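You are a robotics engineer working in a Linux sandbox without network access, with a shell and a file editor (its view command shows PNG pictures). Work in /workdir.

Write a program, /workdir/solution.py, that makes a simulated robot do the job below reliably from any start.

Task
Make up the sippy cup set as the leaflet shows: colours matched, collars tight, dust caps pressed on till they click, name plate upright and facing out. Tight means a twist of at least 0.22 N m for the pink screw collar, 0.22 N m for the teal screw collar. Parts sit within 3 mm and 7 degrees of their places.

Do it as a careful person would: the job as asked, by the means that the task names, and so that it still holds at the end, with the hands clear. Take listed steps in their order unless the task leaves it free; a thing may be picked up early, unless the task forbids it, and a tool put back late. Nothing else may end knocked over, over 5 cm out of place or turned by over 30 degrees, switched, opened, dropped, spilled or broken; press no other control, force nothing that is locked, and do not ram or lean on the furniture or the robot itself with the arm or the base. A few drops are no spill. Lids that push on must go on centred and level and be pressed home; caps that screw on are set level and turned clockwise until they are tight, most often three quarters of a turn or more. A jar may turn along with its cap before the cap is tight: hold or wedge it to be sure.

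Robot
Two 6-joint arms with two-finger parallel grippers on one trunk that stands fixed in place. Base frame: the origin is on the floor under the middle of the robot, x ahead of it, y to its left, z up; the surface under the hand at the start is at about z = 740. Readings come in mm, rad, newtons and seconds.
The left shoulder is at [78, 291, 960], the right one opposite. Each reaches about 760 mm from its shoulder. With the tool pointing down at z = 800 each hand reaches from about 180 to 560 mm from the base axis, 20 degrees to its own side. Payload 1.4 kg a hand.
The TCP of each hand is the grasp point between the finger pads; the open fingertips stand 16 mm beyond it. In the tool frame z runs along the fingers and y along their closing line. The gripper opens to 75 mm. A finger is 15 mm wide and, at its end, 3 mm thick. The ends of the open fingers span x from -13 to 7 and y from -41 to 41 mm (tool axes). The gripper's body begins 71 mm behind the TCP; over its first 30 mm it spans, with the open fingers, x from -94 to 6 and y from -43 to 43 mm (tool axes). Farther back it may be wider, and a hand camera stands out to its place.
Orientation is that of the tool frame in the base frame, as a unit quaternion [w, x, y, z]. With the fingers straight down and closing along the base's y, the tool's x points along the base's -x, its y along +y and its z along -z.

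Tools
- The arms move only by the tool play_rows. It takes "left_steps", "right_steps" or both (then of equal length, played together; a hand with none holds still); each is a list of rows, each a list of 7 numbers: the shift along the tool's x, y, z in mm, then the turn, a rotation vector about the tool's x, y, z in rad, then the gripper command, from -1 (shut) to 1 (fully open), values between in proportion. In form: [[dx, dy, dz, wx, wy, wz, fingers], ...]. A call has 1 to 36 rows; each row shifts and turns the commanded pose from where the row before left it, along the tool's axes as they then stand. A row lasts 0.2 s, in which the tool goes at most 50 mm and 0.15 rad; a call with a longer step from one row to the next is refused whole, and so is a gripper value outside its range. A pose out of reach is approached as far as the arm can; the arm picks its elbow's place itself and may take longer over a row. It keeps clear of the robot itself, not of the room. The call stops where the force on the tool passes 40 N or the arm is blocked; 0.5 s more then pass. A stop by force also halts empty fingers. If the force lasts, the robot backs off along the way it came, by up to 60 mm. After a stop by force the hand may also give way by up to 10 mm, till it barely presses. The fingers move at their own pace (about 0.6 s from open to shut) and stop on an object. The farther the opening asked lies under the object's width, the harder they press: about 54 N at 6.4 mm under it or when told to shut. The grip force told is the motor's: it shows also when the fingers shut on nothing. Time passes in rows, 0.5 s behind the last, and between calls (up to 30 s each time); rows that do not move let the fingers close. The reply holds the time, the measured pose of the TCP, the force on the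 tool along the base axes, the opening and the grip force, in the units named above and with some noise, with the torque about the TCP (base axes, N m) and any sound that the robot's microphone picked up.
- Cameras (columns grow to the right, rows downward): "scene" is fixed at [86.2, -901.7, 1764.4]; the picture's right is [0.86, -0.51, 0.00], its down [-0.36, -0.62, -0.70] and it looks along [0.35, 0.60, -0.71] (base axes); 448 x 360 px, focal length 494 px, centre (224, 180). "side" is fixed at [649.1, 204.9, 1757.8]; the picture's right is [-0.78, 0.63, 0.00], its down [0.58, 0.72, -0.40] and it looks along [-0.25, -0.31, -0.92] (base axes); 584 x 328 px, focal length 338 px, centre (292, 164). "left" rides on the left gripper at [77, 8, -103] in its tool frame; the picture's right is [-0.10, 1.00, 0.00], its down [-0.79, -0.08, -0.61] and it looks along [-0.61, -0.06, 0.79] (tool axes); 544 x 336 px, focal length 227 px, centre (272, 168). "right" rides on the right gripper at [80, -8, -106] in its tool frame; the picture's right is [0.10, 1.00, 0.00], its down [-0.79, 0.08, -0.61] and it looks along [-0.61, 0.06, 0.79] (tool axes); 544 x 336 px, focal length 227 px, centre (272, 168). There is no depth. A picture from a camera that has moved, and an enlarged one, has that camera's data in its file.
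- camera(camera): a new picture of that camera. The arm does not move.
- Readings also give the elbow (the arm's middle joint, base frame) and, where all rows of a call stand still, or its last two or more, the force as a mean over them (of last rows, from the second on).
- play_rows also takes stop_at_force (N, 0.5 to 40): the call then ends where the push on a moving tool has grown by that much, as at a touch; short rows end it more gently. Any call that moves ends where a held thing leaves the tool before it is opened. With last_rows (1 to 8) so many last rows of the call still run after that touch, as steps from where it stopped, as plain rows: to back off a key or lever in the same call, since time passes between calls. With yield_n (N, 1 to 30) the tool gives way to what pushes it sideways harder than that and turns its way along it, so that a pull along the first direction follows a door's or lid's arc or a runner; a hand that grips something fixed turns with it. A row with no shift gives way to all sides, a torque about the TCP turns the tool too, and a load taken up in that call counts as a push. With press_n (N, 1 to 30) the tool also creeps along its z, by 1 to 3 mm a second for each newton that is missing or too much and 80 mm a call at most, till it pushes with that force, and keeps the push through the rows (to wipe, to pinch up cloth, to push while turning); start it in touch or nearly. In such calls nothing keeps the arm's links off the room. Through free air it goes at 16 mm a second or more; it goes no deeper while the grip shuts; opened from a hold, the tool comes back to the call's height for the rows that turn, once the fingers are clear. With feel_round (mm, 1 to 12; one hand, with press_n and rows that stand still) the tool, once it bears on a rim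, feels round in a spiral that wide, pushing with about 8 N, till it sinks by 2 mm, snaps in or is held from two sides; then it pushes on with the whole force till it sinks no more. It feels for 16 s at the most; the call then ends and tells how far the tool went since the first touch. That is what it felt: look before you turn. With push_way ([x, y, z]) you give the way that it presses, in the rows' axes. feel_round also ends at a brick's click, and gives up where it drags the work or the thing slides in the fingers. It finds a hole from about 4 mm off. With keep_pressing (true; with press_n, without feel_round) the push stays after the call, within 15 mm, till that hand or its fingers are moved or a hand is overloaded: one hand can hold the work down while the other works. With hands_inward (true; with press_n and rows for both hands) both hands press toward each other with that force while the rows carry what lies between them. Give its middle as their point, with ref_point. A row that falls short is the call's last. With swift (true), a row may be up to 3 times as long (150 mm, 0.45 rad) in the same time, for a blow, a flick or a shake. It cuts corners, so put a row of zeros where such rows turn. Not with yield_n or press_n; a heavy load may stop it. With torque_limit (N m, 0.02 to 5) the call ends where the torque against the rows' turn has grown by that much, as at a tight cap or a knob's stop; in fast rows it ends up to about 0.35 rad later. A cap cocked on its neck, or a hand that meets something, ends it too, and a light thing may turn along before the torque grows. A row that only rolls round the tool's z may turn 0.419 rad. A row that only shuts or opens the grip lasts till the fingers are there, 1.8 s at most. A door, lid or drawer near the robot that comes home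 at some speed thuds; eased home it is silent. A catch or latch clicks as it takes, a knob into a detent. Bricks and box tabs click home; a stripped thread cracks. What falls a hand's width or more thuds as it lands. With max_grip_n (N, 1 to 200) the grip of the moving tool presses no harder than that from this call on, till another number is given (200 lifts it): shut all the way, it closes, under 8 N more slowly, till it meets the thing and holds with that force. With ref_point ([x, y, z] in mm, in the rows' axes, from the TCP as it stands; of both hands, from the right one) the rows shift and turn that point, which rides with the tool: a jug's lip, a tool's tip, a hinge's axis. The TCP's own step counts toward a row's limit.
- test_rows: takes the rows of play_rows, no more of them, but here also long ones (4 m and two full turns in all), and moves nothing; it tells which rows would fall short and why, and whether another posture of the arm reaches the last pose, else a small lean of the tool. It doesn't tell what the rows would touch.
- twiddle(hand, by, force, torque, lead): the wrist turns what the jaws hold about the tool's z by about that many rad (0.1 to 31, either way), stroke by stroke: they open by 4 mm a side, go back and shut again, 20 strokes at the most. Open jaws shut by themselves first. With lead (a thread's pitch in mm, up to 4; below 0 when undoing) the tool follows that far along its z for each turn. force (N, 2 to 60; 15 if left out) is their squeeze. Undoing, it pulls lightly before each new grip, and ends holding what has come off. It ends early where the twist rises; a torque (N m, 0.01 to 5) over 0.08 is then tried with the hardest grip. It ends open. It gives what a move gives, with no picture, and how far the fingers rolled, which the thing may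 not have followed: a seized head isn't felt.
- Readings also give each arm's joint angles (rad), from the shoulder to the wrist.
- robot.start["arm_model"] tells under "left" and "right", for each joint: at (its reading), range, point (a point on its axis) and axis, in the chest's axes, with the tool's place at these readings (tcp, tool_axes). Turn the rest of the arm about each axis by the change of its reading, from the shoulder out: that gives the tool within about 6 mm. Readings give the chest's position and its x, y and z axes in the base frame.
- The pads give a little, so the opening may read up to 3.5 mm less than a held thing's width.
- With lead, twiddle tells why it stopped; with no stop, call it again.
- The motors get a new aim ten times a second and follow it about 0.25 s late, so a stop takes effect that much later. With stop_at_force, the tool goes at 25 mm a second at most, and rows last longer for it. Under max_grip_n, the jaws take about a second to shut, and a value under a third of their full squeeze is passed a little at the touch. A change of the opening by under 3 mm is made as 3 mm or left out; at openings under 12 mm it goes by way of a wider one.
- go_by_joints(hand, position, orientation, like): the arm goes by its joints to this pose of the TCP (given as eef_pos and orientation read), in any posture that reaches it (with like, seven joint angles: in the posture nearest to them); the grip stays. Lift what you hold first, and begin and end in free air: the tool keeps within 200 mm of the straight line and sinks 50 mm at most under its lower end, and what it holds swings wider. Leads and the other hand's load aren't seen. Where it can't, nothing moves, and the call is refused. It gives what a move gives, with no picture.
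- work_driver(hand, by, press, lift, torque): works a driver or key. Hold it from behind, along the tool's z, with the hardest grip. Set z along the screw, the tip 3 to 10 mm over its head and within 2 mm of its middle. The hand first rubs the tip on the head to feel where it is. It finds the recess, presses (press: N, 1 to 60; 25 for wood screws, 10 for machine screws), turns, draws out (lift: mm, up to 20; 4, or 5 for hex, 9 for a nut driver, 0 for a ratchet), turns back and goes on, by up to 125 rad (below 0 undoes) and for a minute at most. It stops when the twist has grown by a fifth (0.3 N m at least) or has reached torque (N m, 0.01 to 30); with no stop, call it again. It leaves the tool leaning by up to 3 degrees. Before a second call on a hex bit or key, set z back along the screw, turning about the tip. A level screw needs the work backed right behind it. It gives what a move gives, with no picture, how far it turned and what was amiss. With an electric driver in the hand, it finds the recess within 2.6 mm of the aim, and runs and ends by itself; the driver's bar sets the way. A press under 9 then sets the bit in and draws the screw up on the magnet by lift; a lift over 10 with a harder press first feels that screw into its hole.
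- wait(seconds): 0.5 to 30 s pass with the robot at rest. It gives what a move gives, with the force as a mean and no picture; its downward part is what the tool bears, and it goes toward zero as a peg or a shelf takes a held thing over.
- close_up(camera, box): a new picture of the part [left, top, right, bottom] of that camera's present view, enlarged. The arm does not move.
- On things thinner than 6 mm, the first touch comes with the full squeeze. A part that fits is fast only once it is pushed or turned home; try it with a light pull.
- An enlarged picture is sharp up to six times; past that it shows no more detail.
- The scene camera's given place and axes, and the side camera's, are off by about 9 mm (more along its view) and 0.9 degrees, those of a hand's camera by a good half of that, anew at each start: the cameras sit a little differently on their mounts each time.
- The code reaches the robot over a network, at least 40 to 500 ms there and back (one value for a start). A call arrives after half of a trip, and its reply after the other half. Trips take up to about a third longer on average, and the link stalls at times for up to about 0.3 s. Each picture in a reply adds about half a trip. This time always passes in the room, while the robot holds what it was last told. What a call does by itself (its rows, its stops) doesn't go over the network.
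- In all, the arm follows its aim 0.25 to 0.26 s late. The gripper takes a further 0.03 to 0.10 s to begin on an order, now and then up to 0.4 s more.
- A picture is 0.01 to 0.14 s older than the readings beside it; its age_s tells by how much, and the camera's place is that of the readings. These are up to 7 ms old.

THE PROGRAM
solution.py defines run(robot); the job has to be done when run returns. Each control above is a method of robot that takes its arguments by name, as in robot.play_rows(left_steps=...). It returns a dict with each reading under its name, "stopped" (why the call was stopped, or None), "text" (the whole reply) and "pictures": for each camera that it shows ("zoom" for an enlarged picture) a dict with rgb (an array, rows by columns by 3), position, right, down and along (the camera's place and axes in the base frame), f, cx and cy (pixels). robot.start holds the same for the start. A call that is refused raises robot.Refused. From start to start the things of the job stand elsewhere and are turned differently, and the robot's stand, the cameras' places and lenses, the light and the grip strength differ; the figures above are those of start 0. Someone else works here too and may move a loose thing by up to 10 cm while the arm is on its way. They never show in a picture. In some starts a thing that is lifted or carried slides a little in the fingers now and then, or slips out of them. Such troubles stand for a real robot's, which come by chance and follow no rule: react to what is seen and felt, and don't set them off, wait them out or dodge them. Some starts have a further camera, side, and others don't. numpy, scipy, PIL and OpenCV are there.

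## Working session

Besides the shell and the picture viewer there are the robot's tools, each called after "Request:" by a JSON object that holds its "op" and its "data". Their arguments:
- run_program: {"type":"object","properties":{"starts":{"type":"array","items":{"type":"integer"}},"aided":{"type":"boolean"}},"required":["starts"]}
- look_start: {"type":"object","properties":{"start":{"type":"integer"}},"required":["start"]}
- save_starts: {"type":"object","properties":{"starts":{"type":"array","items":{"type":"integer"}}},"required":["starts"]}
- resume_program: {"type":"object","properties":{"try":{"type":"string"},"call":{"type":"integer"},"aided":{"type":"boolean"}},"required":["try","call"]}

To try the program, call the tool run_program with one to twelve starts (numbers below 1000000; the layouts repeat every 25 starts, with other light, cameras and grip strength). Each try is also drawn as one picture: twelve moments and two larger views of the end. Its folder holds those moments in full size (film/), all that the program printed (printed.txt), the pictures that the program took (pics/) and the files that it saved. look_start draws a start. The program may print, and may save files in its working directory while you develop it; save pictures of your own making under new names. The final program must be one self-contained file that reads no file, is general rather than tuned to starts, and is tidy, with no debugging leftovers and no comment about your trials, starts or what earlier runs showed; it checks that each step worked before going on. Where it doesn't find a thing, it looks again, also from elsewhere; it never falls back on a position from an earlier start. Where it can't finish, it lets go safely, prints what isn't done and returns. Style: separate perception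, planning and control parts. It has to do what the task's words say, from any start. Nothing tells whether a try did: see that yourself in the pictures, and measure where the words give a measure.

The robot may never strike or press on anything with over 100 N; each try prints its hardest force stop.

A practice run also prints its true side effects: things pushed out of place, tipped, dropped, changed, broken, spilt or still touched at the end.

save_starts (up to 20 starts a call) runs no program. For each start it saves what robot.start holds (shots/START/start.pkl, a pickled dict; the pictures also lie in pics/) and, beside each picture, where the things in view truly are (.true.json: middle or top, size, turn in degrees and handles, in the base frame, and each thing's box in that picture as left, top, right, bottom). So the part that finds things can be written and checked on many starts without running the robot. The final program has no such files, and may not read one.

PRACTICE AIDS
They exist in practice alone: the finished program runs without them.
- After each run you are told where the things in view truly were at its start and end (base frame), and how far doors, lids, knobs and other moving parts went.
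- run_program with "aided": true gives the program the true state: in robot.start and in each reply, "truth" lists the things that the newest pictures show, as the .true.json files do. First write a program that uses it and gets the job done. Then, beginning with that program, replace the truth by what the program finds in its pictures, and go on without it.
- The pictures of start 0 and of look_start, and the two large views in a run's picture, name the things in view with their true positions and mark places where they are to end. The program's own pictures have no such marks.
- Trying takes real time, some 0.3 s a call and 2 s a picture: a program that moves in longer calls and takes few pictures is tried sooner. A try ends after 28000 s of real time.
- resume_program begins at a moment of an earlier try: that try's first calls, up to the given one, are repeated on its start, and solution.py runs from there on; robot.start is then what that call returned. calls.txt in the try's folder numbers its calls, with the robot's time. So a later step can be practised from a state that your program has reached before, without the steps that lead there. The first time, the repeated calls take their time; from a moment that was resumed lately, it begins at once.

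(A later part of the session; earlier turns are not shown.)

```bash
cd /workdir && cat src/70_arm.py src/72_hand.py src/80_job.py
```

```text
# ======================================================================
# Control: one arm, moved by what its motors read.
# ======================================================================

class Arm:
    """Plays rows and keeps track of the pose that the arm was last told to take."""

    MOST_ROWS = 36

    def __init__(self, robot, side):
        self.robot, self.side = robot, side
        chest = frame(robot.start["chest position"], np.transpose(robot.start["chest axes"]))
        self.linkage = Linkage(robot.start["arm_model"][side], chest)
        self.note(robot.start)
        self.aim, self.jaws = self.reading, 1.0
        self.sag, self.steps = np.zeros(6), 0

    def note(self, reply):
        self.reply = reply
        w, x, y, z = reply[self.side + "_orientation"]
        self.reading = frame(reply[self.side + "_eef_pos"], Rotation.from_quat([x, y, z, w]).as_matrix())
        self.gap = reply[self.side + "_finger_gap"]
        self.force = np.array(reply[self.side + "_contact_force"])
        self.moment = np.array(reply[self.side + "_moment"])

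    def rows_through(self, poses, pace):
        rows, at = [], self.aim
        for pose in poses:
            step = difference(pose, at)
            n = int(np.ceil(max(length(step[:3]) / pace, length(step[3:]) / 0.13, 1e-6)))
            for i in range(n):
                axes = between(at, pose, i / n)[:3, :3]
                rows.append([*(step[:3] @ axes / n), *(step[3:] @ axes / n)])
            at = pose
        return rows

    def play(self, poses=(), pace=35.0, rest=1, **options):
        """Goes through poses at pace mm a row, then stands for some rows. Tells why it stopped, if it did."""
        rows = self.rows_through(poses, pace) + [[0.0] * 6] * rest
        rows = [[float(v) for v in (*row, self.jaws)] for row in rows]
        for first in range(0, len(rows), self.MOST_ROWS):
            self.note(self.robot.play_rows(**{self.side + "_steps": rows[first:first + self.MOST_ROWS]}, **options))
            if self.reply["stopped"]:
                self.aim = self.reading
                return self.reply["stopped"]
        self.aim = poses[-1] if len(poses) else self.aim
        return None

    def go(self, readings, **options):
        """Moves so that the motors read these poses in turn, allowing for how the arm sags and trails."""
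        far = length(difference(readings[-1], self.reading)[:3]) > 8
        stopped = self.play([nudged(pose, self.sag) for pose in readings], **options)
        self.steps = 0 if far or stopped else self.steps + 1
        self.sag += (1.0, 0.7, 0.5, 0.35)[min(self.steps, 3)] * (difference(self.aim, self.reading) - self.sag)
        return stopped
# ======================================================================
# Control: a hand with its camera, moved by where it truly is.
# ======================================================================

class Mishap(Exception):
    """A step did not go as planned; the job takes stock and tries again."""


class Lost(Mishap):
    """A thing is not where it was."""


class Hand:
    """An arm, its gripper and its camera. A held thing has its pose in the tool frame."""

    def __init__(self, robot, side, scene):
        self.robot, self.side, self.scene = robot, side, scene
        self.sign = 1 if side == "left" else -1
        self.arm = Arm(robot, side)
        told_mount = inv(self.arm.reading) @ View(robot.start["pictures"][side]).pose
        self.calibration = Calibration(self.arm.linkage, told_mount)
        self.planner = Planner(self.arm.linkage, scene)
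        self.balance, self.held = 1.0, None
        self.fix = np.eye(4)

    @property
    def tool(self):
        return self.fix @ self.calibration.tool(self.arm.reading)

    @property
    def load(self):
        """The held thing as it lies in the room."""
        return self.held.at(self.tool @ self.held.pose)

    # ---- seeing

    def picture(self):
        return self.robot.camera(camera=self.side)["pictures"][self.side]

    def view(self, picture, pose):
        view = View(picture, pose, self.balance)
        view.block_gripper(self.calibration.mount, self.arm.gap)
        return view

    def locate(self, picture, reading):
        """Makes a view of a picture by finding its camera from the board."""
        prior, doubt = self.calibration.camera(reading)
        view = self.view(picture, prior)
        others = self.scene.others() + ([self.load] if self.held else [])
        fit = locate_camera([view], [self.scene.things["board"]], others, doubt)
        return view, fit.doubt()

    def close_up(self, view, P):
        """An enlarged view of these points."""
        uv = view.project(P)[0]
        middle, half = (uv.min(0) + uv.max(0)) / 2, np.maximum(np.ptp(uv, axis=0) / 2 + 14, 45)
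        middle = np.clip(middle, 30, view.size - 30)
        box = [int(v) for v in (*np.maximum(middle - half, 0), *np.minimum(middle + half, view.size))]
        return self.view(self.robot.close_up(camera=self.side, box=box)["pictures"]["zoom"], view.pose)

    def look(self, target=None, spot=None):
        """Measures the camera, the held thing and a target (near a spot). Gives the views and the target's score."""
        view, doubt = self.locate(self.picture(), self.arm.reading)
        self.fix = view.pose @ inv(self.calibration.camera(self.arm.reading)[0])
        P = [thing.skin for thing in (target, self.held and self.load) if thing]
        if target and spot is not None:
            P[0] = P[0][np.linalg.norm(P[0] - spot, axis=1) < 55]
        views = [self.close_up(view, np.vstack(P)), view]
        if self.held:
            self.measure_held(views[0])
        score = 0.0
        if target:
            score, doubt = self.measure_target(target, views, doubt)
        self.calibration.learn(self.arm.reading, view.pose, doubt)
        self.fix = view.pose @ inv(self.calibration.camera(self.arm.reading)[0])
        return views, score

    def measure_held(self, view):
        """Fits the held thing, which may have slid or pivoted between the pads."""
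        view = copy.copy(view)
        view.pose = self.calibration.mount
        best = None
        for doubt, reach in ((self.held.doubt, 2), (spread((5, 1, 5), (3, 14, 3)), 5)):
            trial = self.held.at(self.held.pose, doubt)
            if reach > 2:
                trial.pose = best_step(trial, draws(doubt, 1500), [view])[1]
            quality = Fit([view], [trial]).run(reach).quality(trial)
            if best is None or quality > 1.15 * best[0]:
                best = quality, trial.pose
        self.held.pose, self.held_quality = best[1], best[0]

    def measure_target(self, target, views, camera_doubt):
        """Fits a thing near its known pose, and the camera with it. Gives the score and the camera's doubt."""
        others = self.scene.others(target) + ([self.load] if self.held else [])
        prior, board = views[1].pose, self.scene.things["board"]
        offset = lever(target.middle - views[1].eye)
        trial = target.at(target.pose, target.doubt + offset @ camera_doubt @ offset.T)
        trial.pose = best_step(trial, draws(trial.doubt, 600), views[:1], others, 1.5)[1]
        score = Fit(views[:1], [trial], others).run(2.5).quality(trial)
        if score < BELIEVABLE:
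            return score, camera_doubt
        trial.doubt = target.doubt
        fit = Fit(views, [trial, board], others, 4 * camera_doubt, prior)
        fit.priors[0] = target.pose, fit.priors[0][1]
        fit.run(1.5)
        target.pose = trial.pose
        return score, fit.doubt()

    # ---- moving

    def reading_for(self, tool):
        return self.calibration.reading(inv(self.fix) @ tool)

    def check(self, stopped):
        """Raises a mishap if a move that should have met nothing was stopped or lost its load."""
        if self.held and self.arm.gap < self.width - max(2.0, self.width / 6) - 3.5 * (self.width > 10):
            self.held = None
            raise Lost("it slipped out of the fingers")
        if stopped:
            raise Mishap(f"the {self.side} arm was stopped: {stopped}")

    def glide(self, tool, pace=14.0, within=1.0):
        """Goes straight to a pose and settles on it."""
        wanted = self.reading_for(tool)
        for _ in range(7):
            miss = difference(wanted, self.arm.reading)
            if length(miss[:3] * [1, 1, 0.7]) < within and length(miss[3:]) < max(within, 0.8) * DEG:
                return
            self.check(self.arm.go([wanted], pace=pace))

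    def body(self):
        """Points on the gripper and on what it holds, in the tool frame."""
        skin = gripper_skin(round(self.arm.gap))
        return np.vstack([skin, self.held.skin[::3]]) if self.held else skin

    def travel(self, tool, within=2.0):
        """Goes to a pose through free air."""
        things = self.scene.others(self.held) if self.held else self.scene.others()
        corners = self.planner.path(self.tool, tool, self.body(), things)
        if corners is None:
            raise Mishap("there is no free way")
        postures = np.vstack([self.planner.line(a, b)[::-2][::-1] for a, b in zip(corners, corners[1:])])
        self.fix = np.eye(4)
        self.check(self.arm.go([self.reading_for(T) for T in self.arm.linkage.forward(postures[1:])], pace=40.0))
        self.glide(tool, within=within)

    def park(self):
        self.travel(pointing((230, self.sign * 430, 1000), self.sign * 0.5, 0), within=15)

    def open(self, gap=OPENING):
        self.held = None
        self.arm.jaws = 2 * min(gap, OPENING) / OPENING - 1
        self.check(self.arm.play(rest=2))

    def shut(self, force):
        self.arm.jaws = -1.0
        self.check(self.arm.play(rest=3, max_grip_n=force))

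    # ---- handling

    def take(self, thing, grasp):
        """Goes to a thing, makes sure of where it lies, grips it and lifts it."""
        planned = thing.pose
        self.open(grasp.opening)
        self.travel(backed(planned @ grasp.tool))
        for distance in (14, 0):
            views, score = self.look(thing)
            if score < BELIEVABLE or colour_share(thing, views[:1], self.scene.others()) < 0.15:
                if not self.scene.find(thing, views, [thing.middle]):
                    raise Lost(f"the {thing.name} is not where it was")
                raise Mishap(f"the {thing.name} lies differently")
            if length(difference(thing.pose @ grasp.tool, planned @ grasp.tool)[:3]) > 8:
                raise Mishap(f"the {thing.name} lies differently")
            self.glide(backed(thing.pose @ grasp.tool, distance), within=1.0)
        was = inv(self.tool) @ thing.pose
        self.shut(SQUEEZE[thing.kind])
        if not -4.5 < self.arm.gap - grasp.width < 4 or self.arm.gap < 1:
            self.open(grasp.opening)
            self.glide(backed(self.tool), within=3)
            raise Lost(f"the fingers missed the {thing.name}")
        slid = (was[:3, 3] - inv(grasp.tool)[:3, 3]) * [1, 0, 1]
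        self.held = thing.at(shifted(grasp.held, slid), spread((1.5, 0.7, 1.5), (1.5 + abs(grasp.skew) / 3, 4, 1.5)))
        self.width, self.grasp = grasp.width, grasp
        self.glide(shifted(self.tool, UP * LIFT[thing.kind]), within=3)
        self.look()

    def line_up(self, anchor, seat, height, within):
        """Brings the held thing to a height over its seat, which is a pose in the anchor's frame."""
        for _ in range(4):
            if anchor.kind == "board":
                self.look()
            elif self.look(anchor, (anchor.pose @ seat)[:3, 3])[1] < BELIEVABLE:
                raise Lost(f"the {anchor.name} is not where it was")
            wanted = shifted(anchor.pose @ seat, UP * height)
            miss = difference(wanted, self.load.pose)
            if length(miss[:2]) < within and abs(miss[2]) < 2 and length(miss[3:5]) < 1.5 * DEG:
                return
            self.glide(wanted @ inv(self.held.pose), within=0.8 * within)

    def lower(self, anchor, seat, height):
        """Lowers the held thing in short steps, keeping it over its seat."""
        wanted = self.reading_for(shifted(anchor.pose @ seat, UP * height) @ inv(self.held.pose))
        fall = self.arm.reading[2, 3] - wanted[2, 3]
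        for above in np.linspace(fall, 0, int(abs(fall) / 4) + 2)[1:]:
            self.check(self.arm.go([shifted(wanted, UP * above)], pace=2.5))

    def bring(self, anchor, pose):
        """Carries the held thing over a pose and lines it up. Gives that pose in the anchor's frame."""
        kind = self.held.kind
        yaws = np.arange(0, 360, 5 if kind in ROUND else 180 if kind == "ring" else 360) * DEG
        grasps = [self.grasp.as_held(self.held.pose, yaw) for yaw in yaws]
        best = self.planner.options(self.held.at(pose), grasps, slack=1.0)
        if not best:
            raise Mishap(f"the {self.held.name} cannot be set down as it is held")
        self.held.pose = best[self.grasp.family][1].held
        seat = inv(anchor.pose) @ pose
        self.travel(shifted(pose, UP * LIFT[kind]) @ inv(self.held.pose))
        self.line_up(anchor, seat, LIFT[kind], 1.5)
        self.lower(anchor, seat, ENTRY[kind])
        self.line_up(anchor, seat, ENTRY[kind], 2.0 if anchor.kind == "board" else 0.8)
        return seat

    def let_go(self, pose):
        """Opens the fingers, backs off and looks where the thing has come to lie."""
        thing = self.scene.put(self.held.at(pose, spread(1.5, 3)))
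        self.open(self.grasp.opening)
        self.glide(backed(self.tool), within=3)
        if self.look(thing)[1] < BELIEVABLE:
            raise Lost(f"the {thing.name} is not where it was set down")
        return thing
# ======================================================================
# The job.
# ======================================================================

# Where each hand looks from: x, y to its own side, z, yaw to its own side and outward tilt in degrees.
LOOKOUTS = [(305, 250, 980, 0, 0), (305, 430, 980, 10, 0), (440, 420, 975, 5, 25),
            (440, 250, 975, 0, 25), (430, 70, 975, -10, 25), (305, 70, 980, -10, 3)]


class Job:
    def __init__(self, robot):
        self.scene = Scene()
        self.hands = {side: Hand(robot, side, self.scene) for side in ("right", "left")}
        self.planners = {side: hand.planner for side, hand in self.hands.items()}
        self.parked = set()

    def lookouts(self, hand):
        return [pointing((x, hand.sign * y, z), hand.sign * yaw * DEG, tilt * DEG) for x, y, z, yaw, tilt in LOOKOUTS]

    def use(self, side):
        """Gives a hand, with the other one out of its way."""
        for other in self.hands.values():
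            if other.side != side and other.side not in self.parked:
                other.park()
                self.parked.add(other.side)
        self.parked.discard(side)
        return self.hands[side]

    def first_survey(self):
        """Looks the table over with both hands, and learns the cameras and the board's place."""
        shots = {}
        for side in ("left", "right"):
            hand, shots[side] = self.use(side), []
            for pose in self.lookouts(hand):
                hand.travel(pose, within=25)
                shots[side].append((hand.picture(), hand.arm.reading))
            hand.balance = np.median([white_balance(picture["rgb"]) for picture, _ in shots[side]], axis=0)
            hand.calibration.fit_mount([View(picture, None, hand.balance) for picture, _ in shots[side]])
        rough = [self.hands[side].view(picture, None) for side in shots for picture, _ in shots[side]]
        self.scene.put(Thing("board", "board", guess_board(rough)))
        views = []
        for side in shots:
            for picture, reading in (shots[side][i] for i in (0, 1, 5, 3, 4, 2)):
                view, doubt = self.hands[side].locate(picture, reading)
                self.hands[side].calibration.learn(reading, view.pose, doubt)
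                views.append(view)
        self.scene.clutter = Clutter(views)
        for thing in kit():
            self.scene.find(thing, views)

    def survey(self):
        views = []
        for side in ("left", "right"):
            hand = self.use(side)
            for pose in self.lookouts(hand):
                hand.travel(pose, within=25)
                views.append(hand.locate(hand.picture(), hand.arm.reading)[0])
        for thing in kit():
            self.scene.find(thing, views)

    def seat(self, kind, colour):
        """What a part goes on, and the pose that it takes there."""
        stand = self.scene.things["stand"]
        if kind == "plate":
            return stand, stand.pose @ frame((0, SLOT_Y, SLOT_FLOOR))
        if kind == "cup":
            return stand, stand.pose @ frame((*WELLS[colour], WELL_FLOOR))
        cup = self.scene.things[f"{colour} cup"]
        return cup, frame(apply(cup.pose, UP * SEATS[kind]), stand.pose[:3, :3])

    def support(self, pose):
        """The block under a pose, or else the board."""
        blocks = [t for t in self.scene.others() if t.kind == "block" and length((t.pose - pose)[:2, 3]) < 10]
        return blocks[0] if blocks else self.scene.things["board"]

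    def place(self, name, colour):
        for _ in range(6):
            thing = self.scene.things[name]
            anchor, pose = self.seat(thing.kind, colour)
            moves = plan_moves(thing, [(pose, 0)], self.scene, self.planners)
            if moves is None:
                return False
            move, hand = moves[0], self.use(moves[0].side)
            try:
                hand.take(thing, move.grasp)
                if move.final:
                    seat = hand.bring(anchor, move.pose)
                    hand.lower(anchor, seat, DROP[thing.kind])
                    hand.look(anchor, move.pose[:3, 3])
                    hand.let_go(anchor.pose @ seat)
                    return True
                anchor = self.support(move.pose)
                seat = hand.bring(anchor, move.pose)
                hand.lower(anchor, seat, 1.0)
                hand.let_go(anchor.pose @ seat)
            except Lost as mishap:
                print(mishap)
                self.survey()
            except Mishap as mishap:
                print(mishap)
                if hand.held:
                    raise
        return False
```

```bash
cd /workdir && cat dev/x_dbg.py dev/x_1.py dev/x_2.py dev/x_3.py dev/x_4.py; cat dev/lg.sh dev/show.py dev/lk.py dev/st.py dev/util.py dev/t_h.py dev/t_find3.py dev/t_plan.py dev/build.py
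```

```text
import pickle,time,traceback,os,sys
np.set_printoptions(precision=1,suppress=True,linewidth=200,legacy="1.25")
LOGF=open('log.txt','w');PICS=[];CALLS=[0];TRUTH={}
def log(*a): print('[%d]'%CALLS[0],*a,file=LOGF,flush=True)
class Spy:
    def __init__(s,r): s.r=r;s.start=r.start;s.Refused=r.Refused
    def __getattr__(s,n):
        f=getattr(s.r,n)
        def g(**k):
            CALLS[0]+=1;o=f(**k)
            for t in o.get('truth') or []: TRUTH[t['name']+(str(round(t['centre'][1]/60)) if 'spout' in t['name'] or 'block' in t['name'] else '')]=t
            if n not in('camera','close_up'):
                sd='left' if 'left_steps' in k else 'right'
                extra=[l for l in o['text'].split('\n') if l and not l.startswith(('clock','left_','right_','chest','truth','left joints','right joints'))]
                log('   ',n,sd[0],len(k.get(sd+'_steps',[])),{a:b for a,b in k.items() if 'steps' not in a} or '',np.array(o[sd+'_eef_pos']),'F',np.array(o[sd+'_contact_force']),'M',o[sd+'_moment'],'gap',o[sd+'_finger_gap'],o[sd+'_grip_force'],o['stopped'] or '',' '.join(extra)[:400])
            return o
        return g
def _draw(im,view,P,col):
    for u in view.project(P)[0]:
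        if abs(u).max()<5000: cv2.circle(im,(int(u[0]*16),int(u[1]*16)),14,col,-1,cv2.LINE_AA,4)
def snap(hand,view,things,label):
    im=np.clip(view.rgb,0,255).astype('u1');others=hand.scene.others(*([hand.held] if hand.held else []))+([hand.load] if hand.held else [])
    for t,c in zip(things,((255,255,0),(255,0,0),(0,255,0),(0,255,0))):
        if t: _draw(im,view,t.outline(view,others,9)[0],c)
    cv2.putText(im,'%d %s'%(CALLS[0],label),(4,16),0,.5,(0,255,255),1);os.makedirs('dbg',exist_ok=True);cv2.imwrite('dbg/%04d.jpg'%CALLS[0],im[:,:,::-1])
def D(A,B): return difference(A,B)*[1,1,1,57.3,57.3,57.3]
_look=Hand.look
def look(self,target=None,spot=None):
    t0=self.tool;p0=target and target.pose;h0=self.held and self.held.pose
    views,score=_look(self,target,spot)
    log('look',self.side[0],target and target.name,'%.2f'%score,'dtool',D(self.tool,t0),'dtarget',target and D(target.pose,p0),target and target.pose[:3,3],'held',self.held and (round(self.held_quality,2),D(self.held.pose,h0)))
    snap(self,views[0],[target,self.held and self.load],'%s %.2f'%(target and target.name,score))
    PICS.append(dict(call=CALLS[0],views=[(cv2.imencode('.png',np.clip(v.rgb,0,255).astype('u1'))[1],v.f,v.centre,v.pose) for v in views],mount=self.calibration.mount,gap=self.arm.gap,target=target and target.name,held=self.held and (self.held.name,self.held.kind,self.held.pose,self.held.colour,h0),things=[(t.name,t.kind,t.pose,t.doubt,t.colour) for t in self.scene.others()],p0=p0))
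    return views,score
Hand.look=look
def _wrap(cls,name,fmt):
    f=getattr(cls,name)
    def g(self,*a,**k):
        log('>',name,fmt(self,*a));t0=time.time()
        try: return f(self,*a,**k)
        except Mishap as e: log('! ',name,e);raise
    setattr(cls,name,g)
_wrap(Hand,'take',lambda s,t,g:(s.side,t.name,g.family,g.skew,t.pose[:3,3],round(lean(t.pose)/DEG)))
_wrap(Hand,'line_up',lambda s,a,seat,h,w:(h,w))
_wrap(Hand,'lower',lambda s,a,seat,h:(h,'miss',D(shifted(a.pose@seat,UP*h),s.load.pose)))
_wrap(Hand,'let_go',lambda s,p:('miss',D(p,s.load.pose)))
_wrap(Hand,'travel',lambda s,T,*a:(s.side,T[:3,3]))
_find=Scene.find
def find(self,thing,views,places=None):
    ok=_find(self,thing,views,places);t=self.things.get(thing.name)
    log('find',thing.name,ok,t and t.pose[:3,3],t and round(lean(t.pose)/DEG));return ok
Scene.find=find
def save_state(job,tag):
    S=dict(things=[(t.name,t.kind,t.pose,t.doubt,t.colour) for t in job.scene.others()],clutter=job.scene.clutter.outside,parked=job.parked,call=CALLS[0],hands={})
    for s,h in job.hands.items():
        c=h.calibration;S['hands'][s]=dict(balance=h.balance,told=c.told_mount,mount=c.mount,sights=c.sights,solver=c.solver,weights=c.weights,fix=h.fix,aim=h.arm.aim,sag=h.arm.sag,jaws=h.arm.jaws)
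    pickle.dump(S,open('state_%s.pkl'%tag.replace(' ','_'),'wb'));log('STATE',tag)
def load_state(robot,path,start):
    S=pickle.load(open(path,'rb'));now=robot.start;st=pickle.load(open(start,'rb'));robot.start=st;job=Job(robot);robot.start=now
    job.scene.things={a[0]:Thing(*a) for a in S['things']};job.scene.clutter.outside=S['clutter'];job.parked=S['parked'];CALLS[0]=S['call']
    o=robot.wait(seconds=0.5)
    for s,h in job.hands.items():
        d=S['hands'][s];c=h.calibration;h.balance=d['balance'];c.told_mount=d['told'];c.mount=d['mount'];c.sights=d['sights'];c.solver=d['solver'];c.weights=d['weights'];h.fix=d['fix'];h.arm.aim=d['aim'];h.arm.jaws=d['jaws'];h.arm.sag=d['sag'];h.arm.note(o)
    return job
def run(robot):
    robot=Spy(robot);t0=time.time()
    if 'arm_model' in robot.start: pickle.dump(robot.start,open('start.pkl','wb'))
    try: main(robot)
    except Exception: log(traceback.format_exc());print(traceback.format_exc()[-600:])
    pickle.dump(PICS,open('looks.pkl','wb'));pickle.dump(PLAYS,open('plays.pkl','wb'));log('T',time.time()-t0,'cpu',time.process_time())
PLAYS=[];_play=Arm.play
def play(self,*a,**k):
    s=_play(self,*a,**k);PLAYS.append((CALLS[0],self.side,self.aim,self.reading,self.force,self.moment,s,self.reply[self.side+'_joint angles']));return s
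Arm.play=play
def tr(n):
    t=TRUTH.get(n);return t and (t['centre'],t['yaw'],t['tilt'])
def main(robot):
    job=Job(robot);job.first_survey();save_state(job,'survey')
    for nm,c in (('pink cup','pink'),('teal cup','teal'),('teal ring','teal'),('pink ring','pink'),('spout 1','teal'),('spout 2','pink')):
        ok=job.place(nm,c);print(nm,ok);save_state(job,nm)
def tr(n):
    t=TRUTH.get(n);return t and (t['centre'],t['yaw'],t['tilt'])
def bear(hand,tools,force,**o):
    arm=hand.arm;z=arm.reading[2,3]-np.clip((force-arm.force[2])/3.0,-5,5)
    W=[hand.reading_for(T) for T in tools]
    for w in W: w[2,3]=z
    arm.steps=0
    return arm.go(W,pace=5,**o)
def main(robot):
    R='/workdir/runs/015_start0/'
    job=load_state(robot,R+'state_spout_1.pkl',R+'start.pkl');sc=job.scene;stand=sc.things['stand']
    for c in COLOURS:
        cup=sc.things[c+' cup'];cup.pose=stand.pose@frame((*WELLS[c],WELL_FLOOR));cup.doubt=spread((1,1,.2),(.1,.1,1))
    thing=sc.things['teal collar'];cup,pose=job.seat('collar','teal')
    moves=plan_moves(thing,[(pose,0)],sc,job.planners);move=moves[0];hand=job.use(move.side);arm=hand.arm
    hand.take(thing,move.grasp)
    g=hand.grasp.as_held(hand.held.pose,0);tools=hand.planner.sweep(hand.held.at(pose),g);log('sweep',len(tools)*5)
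    first=tools[2];hand.held.pose=inv(first)@pose
    seat=inv(cup.pose)@pose
    hand.travel(shifted(pose,UP*46)@inv(hand.held.pose))
    hand.line_up(cup,seat,46,1.5);hand.lower(cup,seat,17);hand.line_up(cup,seat,17,1.0)
    hand.lower(cup,seat,8);grip=inv(hand.held.pose);collar=hand.held
    tight=0
    for n in range(6):
        arm.jaws=-1.;arm.play(rest=2,max_grip_n=45);free=arm.sag.copy()
        at=lambda a:turned(cup.pose@seat,-UP*a*DEG)@grip
        press=25
        for i in range(4): bear(hand,[at(0)],press)
        for a in range(10,151,10):
            s=bear(hand,[at(a-5),at(a)],press,torque_limit=0.8)
            lever_=hand.tool[:3,3]-cup.pose[:3,3];mz=arm.moment[2]+np.cross(lever_/1000,arm.force)[2]
            log('S',n,a,press,s,'F',arm.force,'mz %.2f'%mz,'miss',D(at(a),hand.tool),'lag %.1f'%D(arm.aim,arm.reading)[5],tr('teal screw collar'),tr('teal sippy cup'),tr('teal handle ring')[1])
            if mz>.3:
                tight+=1
                if tight==4: press=33
                if tight==7: press=12
            if s or (tight>=7 and a%30==0 and press==12 and tight<100 and (tight:=tight+50)>100): break
        arm.sag=free;arm.steps=0;arm.go([arm.reading]);arm.go([arm.reading])
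        z=hand.load.pose[2,3];hand.open(75);height=z-(cup.pose@seat)[2,3];log('height',height)
        arm.go([hand.reading_for(shifted(at(b),UP*(height+4))) for b in range(a,-1,-10)])
        collar=sc.put(collar.at(shifted(cup.pose@seat,UP*height),spread((1,1,2),(.2,.2,1))))
        hand.look(collar);height=collar.pose[2,3]-(cup.pose@seat)[2,3];log('seen height',height,tr('teal screw collar'),tr('teal sippy cup'))
        if tight>50 or s: break
        hand.glide(collar.pose@grip,within=.8);cup.pose[:2,3]=collar.pose[:2,3]
        hand.held=collar.at(inv(grip),spread(1,1))
    hand.glide(backed(hand.tool),within=3);hand.look(collar);save_state(job,'collar')
def bear(hand,tools,force,**o):
    arm=hand.arm;z=arm.reading[2,3]-np.clip((force-arm.force[2])/2.0,-4,4)
    W=[hand.reading_for(T) for T in tools]
    for w in W: w[2,3]=z
    arm.steps=0
    return arm.go(W,pace=5,**o)
def main(robot):
    job=load_state(robot,'/workdir/runs/017_start0/state_collar.pkl','/workdir/runs/015_start0/start.pkl');sc=job.scene;stand=sc.things['stand']
    stand.pose=shifted(stand.pose,[7,-2.5,0]);hand=job.use('right');arm=hand.arm
    for c in COLOURS:
        cup=sc.things[c+' cup'];cup.pose=stand.pose@frame((*WELLS[c],WELL_FLOOR))
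        sc.things[c+' ring'].pose=cup.pose@frame(UP*40.5)
    sc.things['pink ring'].pose=turned(shifted(sc.things['pink ring'].pose,UP*18),UP*-39*DEG)
    sc.things['spout 1'].pose=sc.things['teal cup'].pose@frame(UP*104.3)
    thing=sc.things['teal cap'];collar=sc.things['teal collar'];pose=collar.pose@frame(UP*16)
    move=plan_moves(thing,[(pose,0)],sc,job.planners)[0];hand.take(thing,move.grasp)
    seat=hand.bring(collar,move.pose);log('T',tr('teal dust cap'),tr('teal screw collar'));free=arm.sag.copy()
    for h in (7,5,3,1,-1):
        hand.lower(collar,seat,h);log('H',h,'load',D(hand.load.pose,collar.pose@seat),'F',arm.force,tr('teal dust cap'))
        if arm.force[2]>4: break
    arm.sag=free;arm.go([arm.reading])
    try: cap=hand.let_go(hand.load.pose)
    except Mishap as e: log(e)
    cap=sc.things['teal cap'];log('T',tr('teal dust cap'),D(cap.pose,collar.pose@seat));save_state(job,'cap on')
    R=hand.tool[:3,:3];tip=np.array([-7,0,16.]);over=lambda h:frame(apply(cap.pose,UP*34)+UP*h-R@tip,R)
    hand.glide(over(25),within=2);hand.shut(30);hand.look(cap);hand.glide(over(4),within=1);free=arm.sag.copy()
    for f in (4,4,8,8,12,16,20,24,28,32,34,34):
        s=bear(hand,[over(0)],f);log('P',f,s,arm.force,D(over(0),hand.tool),tr('teal dust cap'),tr('teal sippy cup'))
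        if s: break
    arm.sag=free;arm.steps=0;arm.go([hand.reading_for(over(25))],pace=5);hand.open();hand.look(cap);log('T',tr('teal dust cap'),D(cap.pose,collar.pose@seat))
def main(robot):
    job=load_state(robot,'/workdir/runs/015_start0/state_survey.pkl','/workdir/runs/015_start0/start.pkl');sc=job.scene;hand=job.use('right');arm=hand.arm
    GRASPS['plate']=[g for g in GRASPS['plate'] if g.family==(0,180,15)]
    thing=sc.things['plate'];anchor,pose=job.seat('plate',None)
    move=plan_moves(thing,[(pose,0)],sc,job.planners)[0];hand.take(thing,move.grasp)
    seat=hand.bring(anchor,move.pose);log('T',tr('name plate'),tr('bamboo gift stand'));free=arm.sag.copy()
    for h in (13,11,9,6,3,0):
        hand.lower(anchor,seat,h);log('H',h,'load',D(hand.load.pose,anchor.pose@seat),'F',arm.force,tr('name plate'))
        if arm.force[2]>7: break
    down=[float(v) for v in -UP@arm.reading[:3,:3]]
    s=arm.play(rest=3,press_n=10,push_way=down,feel_round=4);log('felt',s,'load',D(hand.load.pose,anchor.pose@seat),tr('name plate'))
    hand.look(anchor,move.pose[:3,3]);log('seen',D(hand.load.pose,anchor.pose@seat))
    arm.aim=arm.reading;arm.play(rest=1);log('after',D(arm.aim,arm.reading),arm.force)
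    try: hand.let_go(anchor.pose@seat)
    except Mishap as e: log(e)
    log('T',tr('name plate'),tr('bamboo gift stand'),D(sc.things['plate'].pose,anchor.pose@seat));save_state(job,'plate')
    spot=np.array([420.,-200,749]);log('free',clearance(spot[None]+UP*10,[t for t in sc.others() if t.kind!='board'],False))
    for tilt,gap in ((5,0),(5,40),(28,0),(28,40),(50,0)):
        hand.open(75);T=pointing(spot,-20*DEG,tilt*DEG);low=(gripper_skin(0)@T[2,:3]).min();over=lambda h:shifted(T,UP*(h-low))
        hand.travel(over(60));hand.look(sc.things['stand']);hand.open(gap);arm.play(rest=3);hand.glide(over(12),within=2);hand.look(sc.things['stand']);free=arm.sag.copy();out=[]
        for h in np.arange(10,-8,-2):
            arm.play([nudged(hand.reading_for(over(h)),free)],pace=2);out.append((round(-D(over(0),hand.tool)[2],1),arm.force[2]))
            if arm.force[2]>12: break
        log('TOUCH',tilt,gap,arm.gap,out);hand.glide(over(60),within=4)
#!/bin/bash
# lg.sh run from to [noplay]
f=$(ls -d /workdir/runs/$1*|head -1)/log.txt
awk -v a=$2 -v b=$3 '{ if (match($0,/^\[[0-9]+\]/)) n=substr($0,2,RLENGTH-2)+0; if (n>=a && n<=b) print }' $f | ( [ -n "$4" ] && grep -v -E 'play_rows [lr] [0-9]+  \[.*[0-9] +$' || cat ) | sed 's/array//g; s/np.float64//g; s/  */ /g; s/play_rows //; s/\[ /[/g; s/\. / /g; s/[(),]//g' | cut -c1-${W:-220}
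import sys,glob,cv2,numpy as np
sys.path.insert(0,'/workdir/dev')
from mont import mont
r=glob.glob('/workdir/runs/%s*'%sys.argv[1])[0];a,b=int(sys.argv[2]),int(sys.argv[3]);sc=float(sys.argv[4]) if len(sys.argv)>4 else .75
F=[f for f in sorted(glob.glob(r+'/dbg/*.jpg')) if a<=int(f[-8:-4])<=b]
mont([cv2.imread(f)[:,:,::-1] for f in F],int(1650/544/sc),'/workdir/tmp/a.png',sc,['']*len(F))
from util import *
def looks(run):
    return {l['call']:l for l in pickle.load(open(_g.glob(f'/workdir/runs/{run}*')[0]+'/looks.pkl','rb'))}
import glob as _g
def unpack(l):
    V=[]
    for png,f,c,pose in l['views']:
        v=View(dict(rgb=cv2.imdecode(png,1),f=f,cx=c[0]+.5,cy=c[1]+.5),pose);v.block_gripper(l['mount'],l['gap']);V.append(v)
    return V,{a[0]:Thing(*a) for a in l['things']}
from util import *
class R: pass
def loadst(run,tag):
    S=pickle.load(open(f'/workdir/runs/{run}/state_{tag}.pkl','rb'));r=R();r.start=pickle.load(open(f'/workdir/runs/{run}/start.pkl','rb'));job=Job(r)
    job.scene.things={a[0]:Thing(*a) for a in S['things']};job.scene.clutter.outside=S['clutter']
    for s,h in job.hands.items():
        d=S['hands'][s];c=h.calibration;h.balance=d['balance'];c.told_mount=d['told'];c.mount=d['mount'];c.sights=d['sights'];c.solver=d['solver'];c.weights=d['weights'];h.fix=d['fix'];h.arm.aim=h.arm.reading=d['aim']
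    return job
exec(open('/workdir/dev/S.py').read())
from mont import mont
from lib0 import start,truth
def draw(view,P,col=(255,0,0),scale=1,im=None,r=10):
    if im is None: im=cv2.resize(np.clip(view.rgb,0,255).astype('u1'),None,fx=scale,fy=scale,interpolation=cv2.INTER_CUBIC)
    for u in (view.project(P)[0]+.5)*scale-.5:
        if abs(u).max()<5000: cv2.circle(im,(int(u[0]*16),int(u[1]*16)),r,col,-1,cv2.LINE_AA,4)
    return im
def overlay(view,things,others=(),scale=1,px=5):
    im=draw(view,np.zeros((0,3)),scale=scale)
    for t in things:
        draw(view,t.outline(view,others,px)[0],(255,255,0),scale,im)
        if t.shape.lines is not None: draw(view,t.outline(view,others,lines=True)[0],(0,255,0),scale,im)
    return im
def quat(q): return Rotation.from_quat([q[1],q[2],q[3],q[0]]).as_matrix()
from util import *
def cached(n):
    V,B=pickle.load(open('/workdir/tmp/prep_%s.pkl'%n,'rb'));views=[]
    for rgb,f,c,pose,mount in V:
        v=View(dict(rgb=rgb.astype('f4'),f=f,cx=c[0]+.5,cy=c[1]+.5),pose);v.block_gripper(mount,75);views.append(v)
    return views,Thing('board','board',B)
NS=[1,8,9,15,103,104,105,107,114,118,122]
if __name__=='__main__':
    ims=[]
    for n in (1,9,114,107):
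        views,board=cached(n)
        P=np.stack(np.meshgrid(np.arange(150,800,3.0),np.arange(-700,700,3.0),[745.],indexing='ij'),-1)[:,:,0]
        S=[]
        for v in views:
            uv,d=v.project(P);c=v.sample(v.rgb,uv);c[~(v.shows(P)&(d<600))]=np.nan;S.append(c)
        ims.append(np.nan_to_num(np.nanmedian(S,0)).clip(0,255).astype('u1')[::-1,::-1])
        votes=sum(v.shows(P)*(v.project(P)[1]<520)*v.sample(v.tint('white'),v.project(P+[0,0,7])[0]) for v in views)/(.6+sum(v.shows(P)*(v.project(P)[1]<520) for v in views))
        ims.append(np.dstack([votes*255]*3).astype('u1')[::-1,::-1])
    mont(ims,2,'/workdir/tmp/a.png',1.5)
from t_h import *
NM={'stand':'stand','block':'block','cup':'sippy cup','ring':'ring','spout':'spout','collar':'collar','cap':'dust cap','plate':'plate'}
for n in NS[int(sys.argv[1])::2]:
    views,board=cached(n);T=truth(n%25);b=[t['centre'] for t in T if 'board' in t['name']] or [[493,-125]]
    W=level_frame(*b[0][:2],749,-90*DEG)@inv(board.pose);o=str(n);t0=time.time();sc=Scene();sc.put(board);sc.clutter=Clutter(views)
    for th in kit():
        k,c=th.kind,th.colour
        if not sc.find(th,views): o+=f' | {th.name} NONE';continue
        t=sc.things[th.name];m=apply(W,apply(t.pose,[0,0,27]) if k=='ring' else t.middle)
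        e=min(((length(m-x['centre']),x.get('tilt',0)) for x in T if NM[k] in x['name'] and 'leaf' not in x['name'] and (c[-4:] not in('pink','teal') or c[-4:] in x['name'])),default=(-1,0))
        if e[0]>3 or abs(lean(t.pose)/DEG-e[1])>5: o+=f' | {th.name} e{e[0]:.0f} t{lean(t.pose)/DEG:.0f}/{e[1]}'
    print(o,'plate',heading(sc.things['plate'].pose)/DEG if 'plate' in sc.things else None,'T%.0f'%(time.time()-t0),flush=True)
    pickle.dump([(t.name,t.kind,t.pose,t.doubt,t.colour) for t in sc.others()],open('/workdir/tmp/world_%d.pkl'%n,'wb'))
from t_h import *
class Sc:
    def others(self,t=None): return [u for u in self.things.values() if t is None or u.name!=t.name]
def world(n):
    views,board=cached(n);sc=Sc();sc.clutter=Clutter(views)
    names=['board','stand','b1','b2','pink cup','teal cup','pink ring','teal ring','pink collar','teal collar','pink cap','teal cap','plate','pink spout','teal spout']
    sc.things={nm:Thing(nm,b,c,None,d) for nm,(a,b,c,d) in zip(names,pickle.load(open('/workdir/tmp/world_%d.pkl'%n,'rb')))}
    sc.things['plate'].pose=board.pose@frame(HOLDER_AT)
    return sc
st=start(0);chest=frame(st['chest position'],np.array(st['chest axes']).T)
if __name__=='__main__':
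 for n in NS[int(sys.argv[1])::2]:
    sc=world(n);PL={s:Planner(Linkage(st['arm_model'][s],chest),sc) for s in('right','left')};S=sc.things['stand'].pose;o=str(n);t0=time.time()
    for nm in ['pink cup','teal cup','teal ring','pink ring','pink spout','teal spout','pink collar','teal collar','plate','pink cap','teal cap']:
        t=sc.things[nm]
        if nm=='plate': goals=[(S@frame((0,SLOT_Y,SLOT_FLOOR)),0)]
        else:
            g=S@frame((*WELLS[nm[:4]],WELL_FLOOR+SEATS.get(t.kind,0)));goals=[(g,0)]
            if t.kind=='ring': goals+=[(g@level_frame(0,0,0,a*DEG),3+abs(a)/20) for a in(-20,20,-40,40)]
        M=plan_moves(t,goals,sc,PL)
        o+=' | '+nm[0]+nm[5:8]+' '+('NONE' if M is None else ','.join(m.side[0]+str(m.grasp.family[-1])+('s%d'%m.grasp.skew if m.grasp.skew else '') for m in M))
        if M and t.kind=='ring' and M[-1].pose is not goals[0][0]: o+='*'
        t.pose=goals[0][0]
    print(o,'T%.0f'%(time.time()-t0),flush=True)
import glob,sys
def source(upto=99,extra=()):
    fs=[f for f in sorted(glob.glob('/workdir/src/*.py')) if int(f.split('/')[-1][:2])<=upto]
    return '\n\n\n'.join(open(f).read().strip('\n') for f in fs+list(extra))+'\n'
if __name__=='__main__':
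    upto=int(sys.argv[1]) if len(sys.argv)>1 else 99
    s=source(upto,sys.argv[2:]); compile(s,'solution.py','exec'); open('/workdir/solution.py','w').write(s); print(len(s.split('\n')),'lines')
```

View /workdir/start0/pics/000_scene.png

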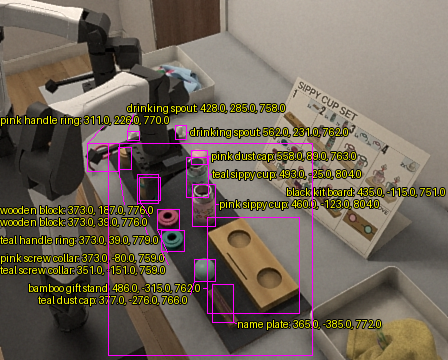

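```bash
cd /workdir && ls runs runs/015_start0 runs/017_start0 && W=170 dev/lg.sh 015_start0 26 200 noplay | head -70
```

```text
runs:
003_start1
004_start23
005_start23
006_start0
007_start0
008_start0
009_start0
009_start10
009_start13
009_start7
010_start20
011_start1
011_start15
011_start8
011_start9
012_start103
012_start104
012_start105
012_start107
012_start114
012_start118
012_start122
013_start0
014_start0
015_start0
015_start32
016_start0
017_start0
018_start0
019_start0
020_start0

runs/015_start0:
calls.txt
dbg
film
film.png
log.txt
looks.pkl
pics
printed.txt
solution.py
start.pkl
state_pink_cup.pkl
state_pink_ring.pkl
state_spout_1.pkl
state_spout_2.pkl
state_survey.pkl
state_teal_cup.pkl
state_teal_ring.pkl

runs/017_start0:
calls.txt
dbg
film
film.png
log.txt
looks.pkl
pics
printed.txt
solution.py
start.pkl
state_collar.pkl
[26] find stand True [485.6 -310.2 749.3] 0
[26] find block 1 True [372.6 192.5 748.9] 0
[26] find block 2 True [372.3 44.2 748.9] 0
[26] find pink cup True [459.8 -118 749.1] 0
[26] find teal cup True [492.5 -20 749.2] 0
[26] find pink ring True [313.5 232.5 743.5] 6
[26] find teal ring True [373 43.9 752.5] 1
[26] find pink collar True [372.9 -75 749.1] 0
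[26] find teal collar True [350.7 -146 749.2] 0
[26] find pink cap True [553 93.6 747.7] 16
[26] find teal cap True [376.6 -271.1 749.1] 0
[26] find spout 1 True [428.3 290.8 740.1] 0
[26] find spout 2 True [554.9 235.8 749 ] 15
[26] find plate True [364.7 -380.1 749 ] 0
[26] STATE survey
[26] > take 'right' 'pink cup' 52 28 0 [459.8 -118  749.1] 0
[27] > travel 'right' [453.1 -140.8 862.6]
[31] look r pink cup 0.64 dtool [5.3 6.8 0.8 -0.4 0.2 0.2] dtarget [0.2 -1 0.8 -0 0.3 -1.9] [460 -119 750.] held None
[35] look r pink cup 0.58 dtool [1.3 -0.9 0.1 -0.1 0 -0.2] dtarget [-0.1 -0.2 0.1 -0.2 -0 1.7] [459.9 -119.2 750 ] held None
[39] r 3 {'max_grip_n': 25} [460.7 -115.5 819.9] F [0.1 0 0.6] M [0.0 0.02 0.03] gap 57.6 22.0 
[42] look r None 0.00 dtool [-0.3 -0.6 -0.8 -0.1 0 -0 ] dtarget None None held 0.61 [-0.1 0  -0.8 0.2 0.2 -0.2]
[42] > travel 'right' [492.8 -241.7 854 ]
[44] > line_up 25 1.5
[46] look r stand 0.72 dtool [1.2 -0.9 -1.1 -0 0.1 0 ] dtarget [0.2 -0.4 0 0.2 0.4 0.1] [485.8 -310.5 749.3] held 0.62 [-0.1 0.1 0.1 -0  -0  0 ]
[49] look r stand 0.73 dtool [-0.1 1.3 -0.1 0 0.1 0.1] dtarget [0.1 -0.2 0 0 0.3 0.1] [485.9 -310.8 749.3] held 0.63 [-0. -0. 0. 0. -0. -0.]
[49] > lower 17 'miss' [-0.4 -0.7 -8.2 0.2 0.3 -0.1]
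[52] > line_up 17 0.8
[54] look r stand 0.77 dtool [0.2 -0 -0 -0 0.1 0 ] dtarget [-0.4 -0 -0.1 -0.1 0.2 -0.1] [485.6 -310.8 749.2] held 0.62 [0  -0.1 -0  0  0  -0 ]
[54] > lower 0.5 'miss' [0.3 0.5 -17.1 -0.2 -0  0 ]
[61] look r stand 0.72 dtool [0.4 -1 -0.3 0.1 0 -0.2] dtarget [0.1 -0.1 -0 -0 0 -0 ] [485.7 -310.9 749.2] held 0.48 [0.3 -0.1 -0.2 0  0.1 -0 ]
[61] > let_go 'miss' [-0.4 0.5 -0.7 -0  -0.1 -0 ]
[65] look r pink cup 0.58 dtool [-0.5 0.9 -0.6 -0 0.1 -0 ] dtarget [-0.1 0.1 -0.1 0.1 -0.3 0 ] [492.6 -242.7 761 ] held None
[65] STATE pink cup
[65] > take 'right' 'teal cup' 52 28 0 [492.5 -20  749.2] 0
[66] > travel 'right' [488.4 -43.3 862.7]
[69] look r teal cup 0.64 dtool [-0 0.7 0.7 0.1 0 0.1] dtarget [0.7 -0.9 0.6 -0.1 0.2 2.4] [493.2 -20.9 749.8] held None
[78] look r teal cup 0.57 dtool [0.3 -0.8 -1 -0.2 0.1 -0.1] dtarget [0.1 -0.1 -0 -0.2 -0 1.5] [493.3 -21 749.8] held None
[81] r 3 {'max_grip_n': 25} [493.8 -16.9 822 ] F [-0.8 -0.2 -0.7] M [0.07 0.01 0.0] gap 57.6 21.2 
[85] look r None 0.00 dtool [-0.1 -0.1 0 0 -0 -0 ] dtarget None None held 0.61 [-0.2 0.4 -1.4 -0.3 0.2 -0.2]
[85] > travel 'right' [494.1 -378.6 854.8]
[87] > line_up 25 1.5
[89] look r stand 0.61 dtool [0.2 -1.8 0.5 -0.2 0 -0.2] dtarget [-0.1 0.3 0 0.1 -0.5 0.2] [485.6 -310.5 749.3] held 0.62 [-0.1 0.1 0.1 0  0  -0 ]
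[95] look r stand 0.64 dtool [-0.3 1.6 -0.5 -0 -0 0.2] dtarget [-0.1 -0.1 0.1 0.1 -0.3 -0.1] [485.5 -310.7 749.4] held 0.61 [0. -0. -0. 0. 0. -0.]
[99] look r stand 0.63 dtool [-0 -0.1 -0 0 0 -0.1] dtarget [0 -0.1 0.1 0 -0.1 -0 ] [485.6 -310.8 749.5] held 0.61 [0  0.1 -0  -0  0  0 ]
[99] > lower 17 'miss' [-0.1 0.1 -7.6 -0  -0.3 0.1]
[101] > line_up 17 0.8
[103] look r stand 0.65 dtool [0.2 -0.4 0.9 -0.1 -0.1 0 ] dtarget [-0 0.1 0 0 -0.1 -0 ] [485.5 -310.7 749.5] held 0.62 [0. -0. -0. 0. 0. -0.]
[107] look r stand 0.68 dtool [-0 0.2 -0.1 0 -0.1 -0 ] dtarget [0 -0.1 0 0 -0 -0 ] [485.6 -310.7 749.5] held 0.62 [0. -0. -0. 0. 0. -0.]
[107] > lower 0.5 'miss' [-0.6 -0.5 -17.1 -0.2 0.3 -0.2]
[114] look r stand 0.73 dtool [-0.1 -0.2 -0.1 0.1 -0 0 ] dtarget [0.1 0.3 -0.1 0 -0 0 ] [485.7 -310.4 749.4] held 0.48 [0.7 -0  -0.4 -0  0.3 0 ]
[114] > let_go 'miss' [0.7 1  -0.7 -0  -0.1 -0 ]
[118] look r teal cup 0.61 dtool [0.2 -0.7 0.7 -0.1 -0.1 -0 ] dtarget [-0.4 -0.2 0.4 -0.3 0.5 -0 ] [492.3 -378.7 761.7] held None
[118] STATE teal cup
[118] > take 'right' 'teal ring' 130 28 0 [373  43.9 752.5] 1
[119] > travel 'right' [350.1 26.2 857 ]
[122] look r teal ring 0.64 dtool [0.5 2.5 -0.1 -0 -0.1 -0.2] dtarget [0.1 0.4 -0.8 0.4 0.1 -0.1] [373.2 44.4 751.7] held None
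[127] look r teal ring 0.58 dtool [0.4 0.2 -0.3 -0 0 0 ] dtarget [0.1 0.1 -0 0.1 0 0 ] [373.2 44.5 751.7] held None
[130] r 3 {'max_grip_n': 18} [368.7 45.4 817.7] F [0.3 -0.6 1.3] M [-0.03 0.07 0.01] gap 56.3 14.2 
[133] look r None 0.00 dtool [0.4 -0.8 -0.7 0 0 -0.1] dtarget None None held 0.46 [1  0.2 -0.4 0.1 0.4 0.2]
[133] > travel 'right' [489.3 -381.3 895.3]
[135] > line_up 32 1.5
[137] look r teal cup 0.41 dtool [-0.4 -0.1 0.4 -0.1 -0.1 0 ] dtarget [1.6 2.5 0.2 2.6 -1.8 0.4] [493.9 -376.2 761.9] held 0.54 [-0.2 0.1 0.3 -0  -0  -0 ]
[142] look r teal cup 0.38 dtool [-0.8 -1.2 -0.6 0 -0 -0.3] dtarget [2.7 0.4 -0.6 -0.8 -1.7 0.8] [496.6 -375.8 761.3] held 0.54 [-0  -0.1 0  0  -0  -0 ]
[145] look r teal cup 0.43 dtool [0.1 -0.2 -0.3 0.1 0.1 -0 ] dtarget [-1.4 0.8 0.2 0.9 1.1 0.1] [495.2 -375 761.5] held 0.54 [0. 0. -0. -0. -0. 0.]
[145] > lower 27 'miss' [-0.1 0.4 -4.2 0.8 0.9 0.4]
[147] > line_up 27 0.8
[149] look r teal cup 0.42 dtool [0.1 2 0.2 0.1 -0.1 0.2] dtarget [-0.8 -2 -0.7 -1.5 0.2 0.1] [494.4 -377 760.8] held 0.55 [0. 0. 0. -0. 0. 0.]
[153] look r teal cup 0.56 dtool [0 -0.8 -0.2 -0 0 -0.1] dtarget [-1.8 -0.6 0.2 -0.6 1.9 0 ] [492.5 -377.6 761.1] held 0.54 [-0. -0. 0. 0. -0. -0.]
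[162] look r teal cup 0.48 dtool [0 -0.6 0.3 0.1 -0 -0.1] dtarget [-0.1 0.3 -0.1 0.1 0 0 ] [492.4 -377.4 760.9] held 0.54 [-0. -0. -0. 0. -0. 0.]
[162] > lower 5.0 'miss' [0.4 0.6 -22.2 -0  -0.1 0.1]
```

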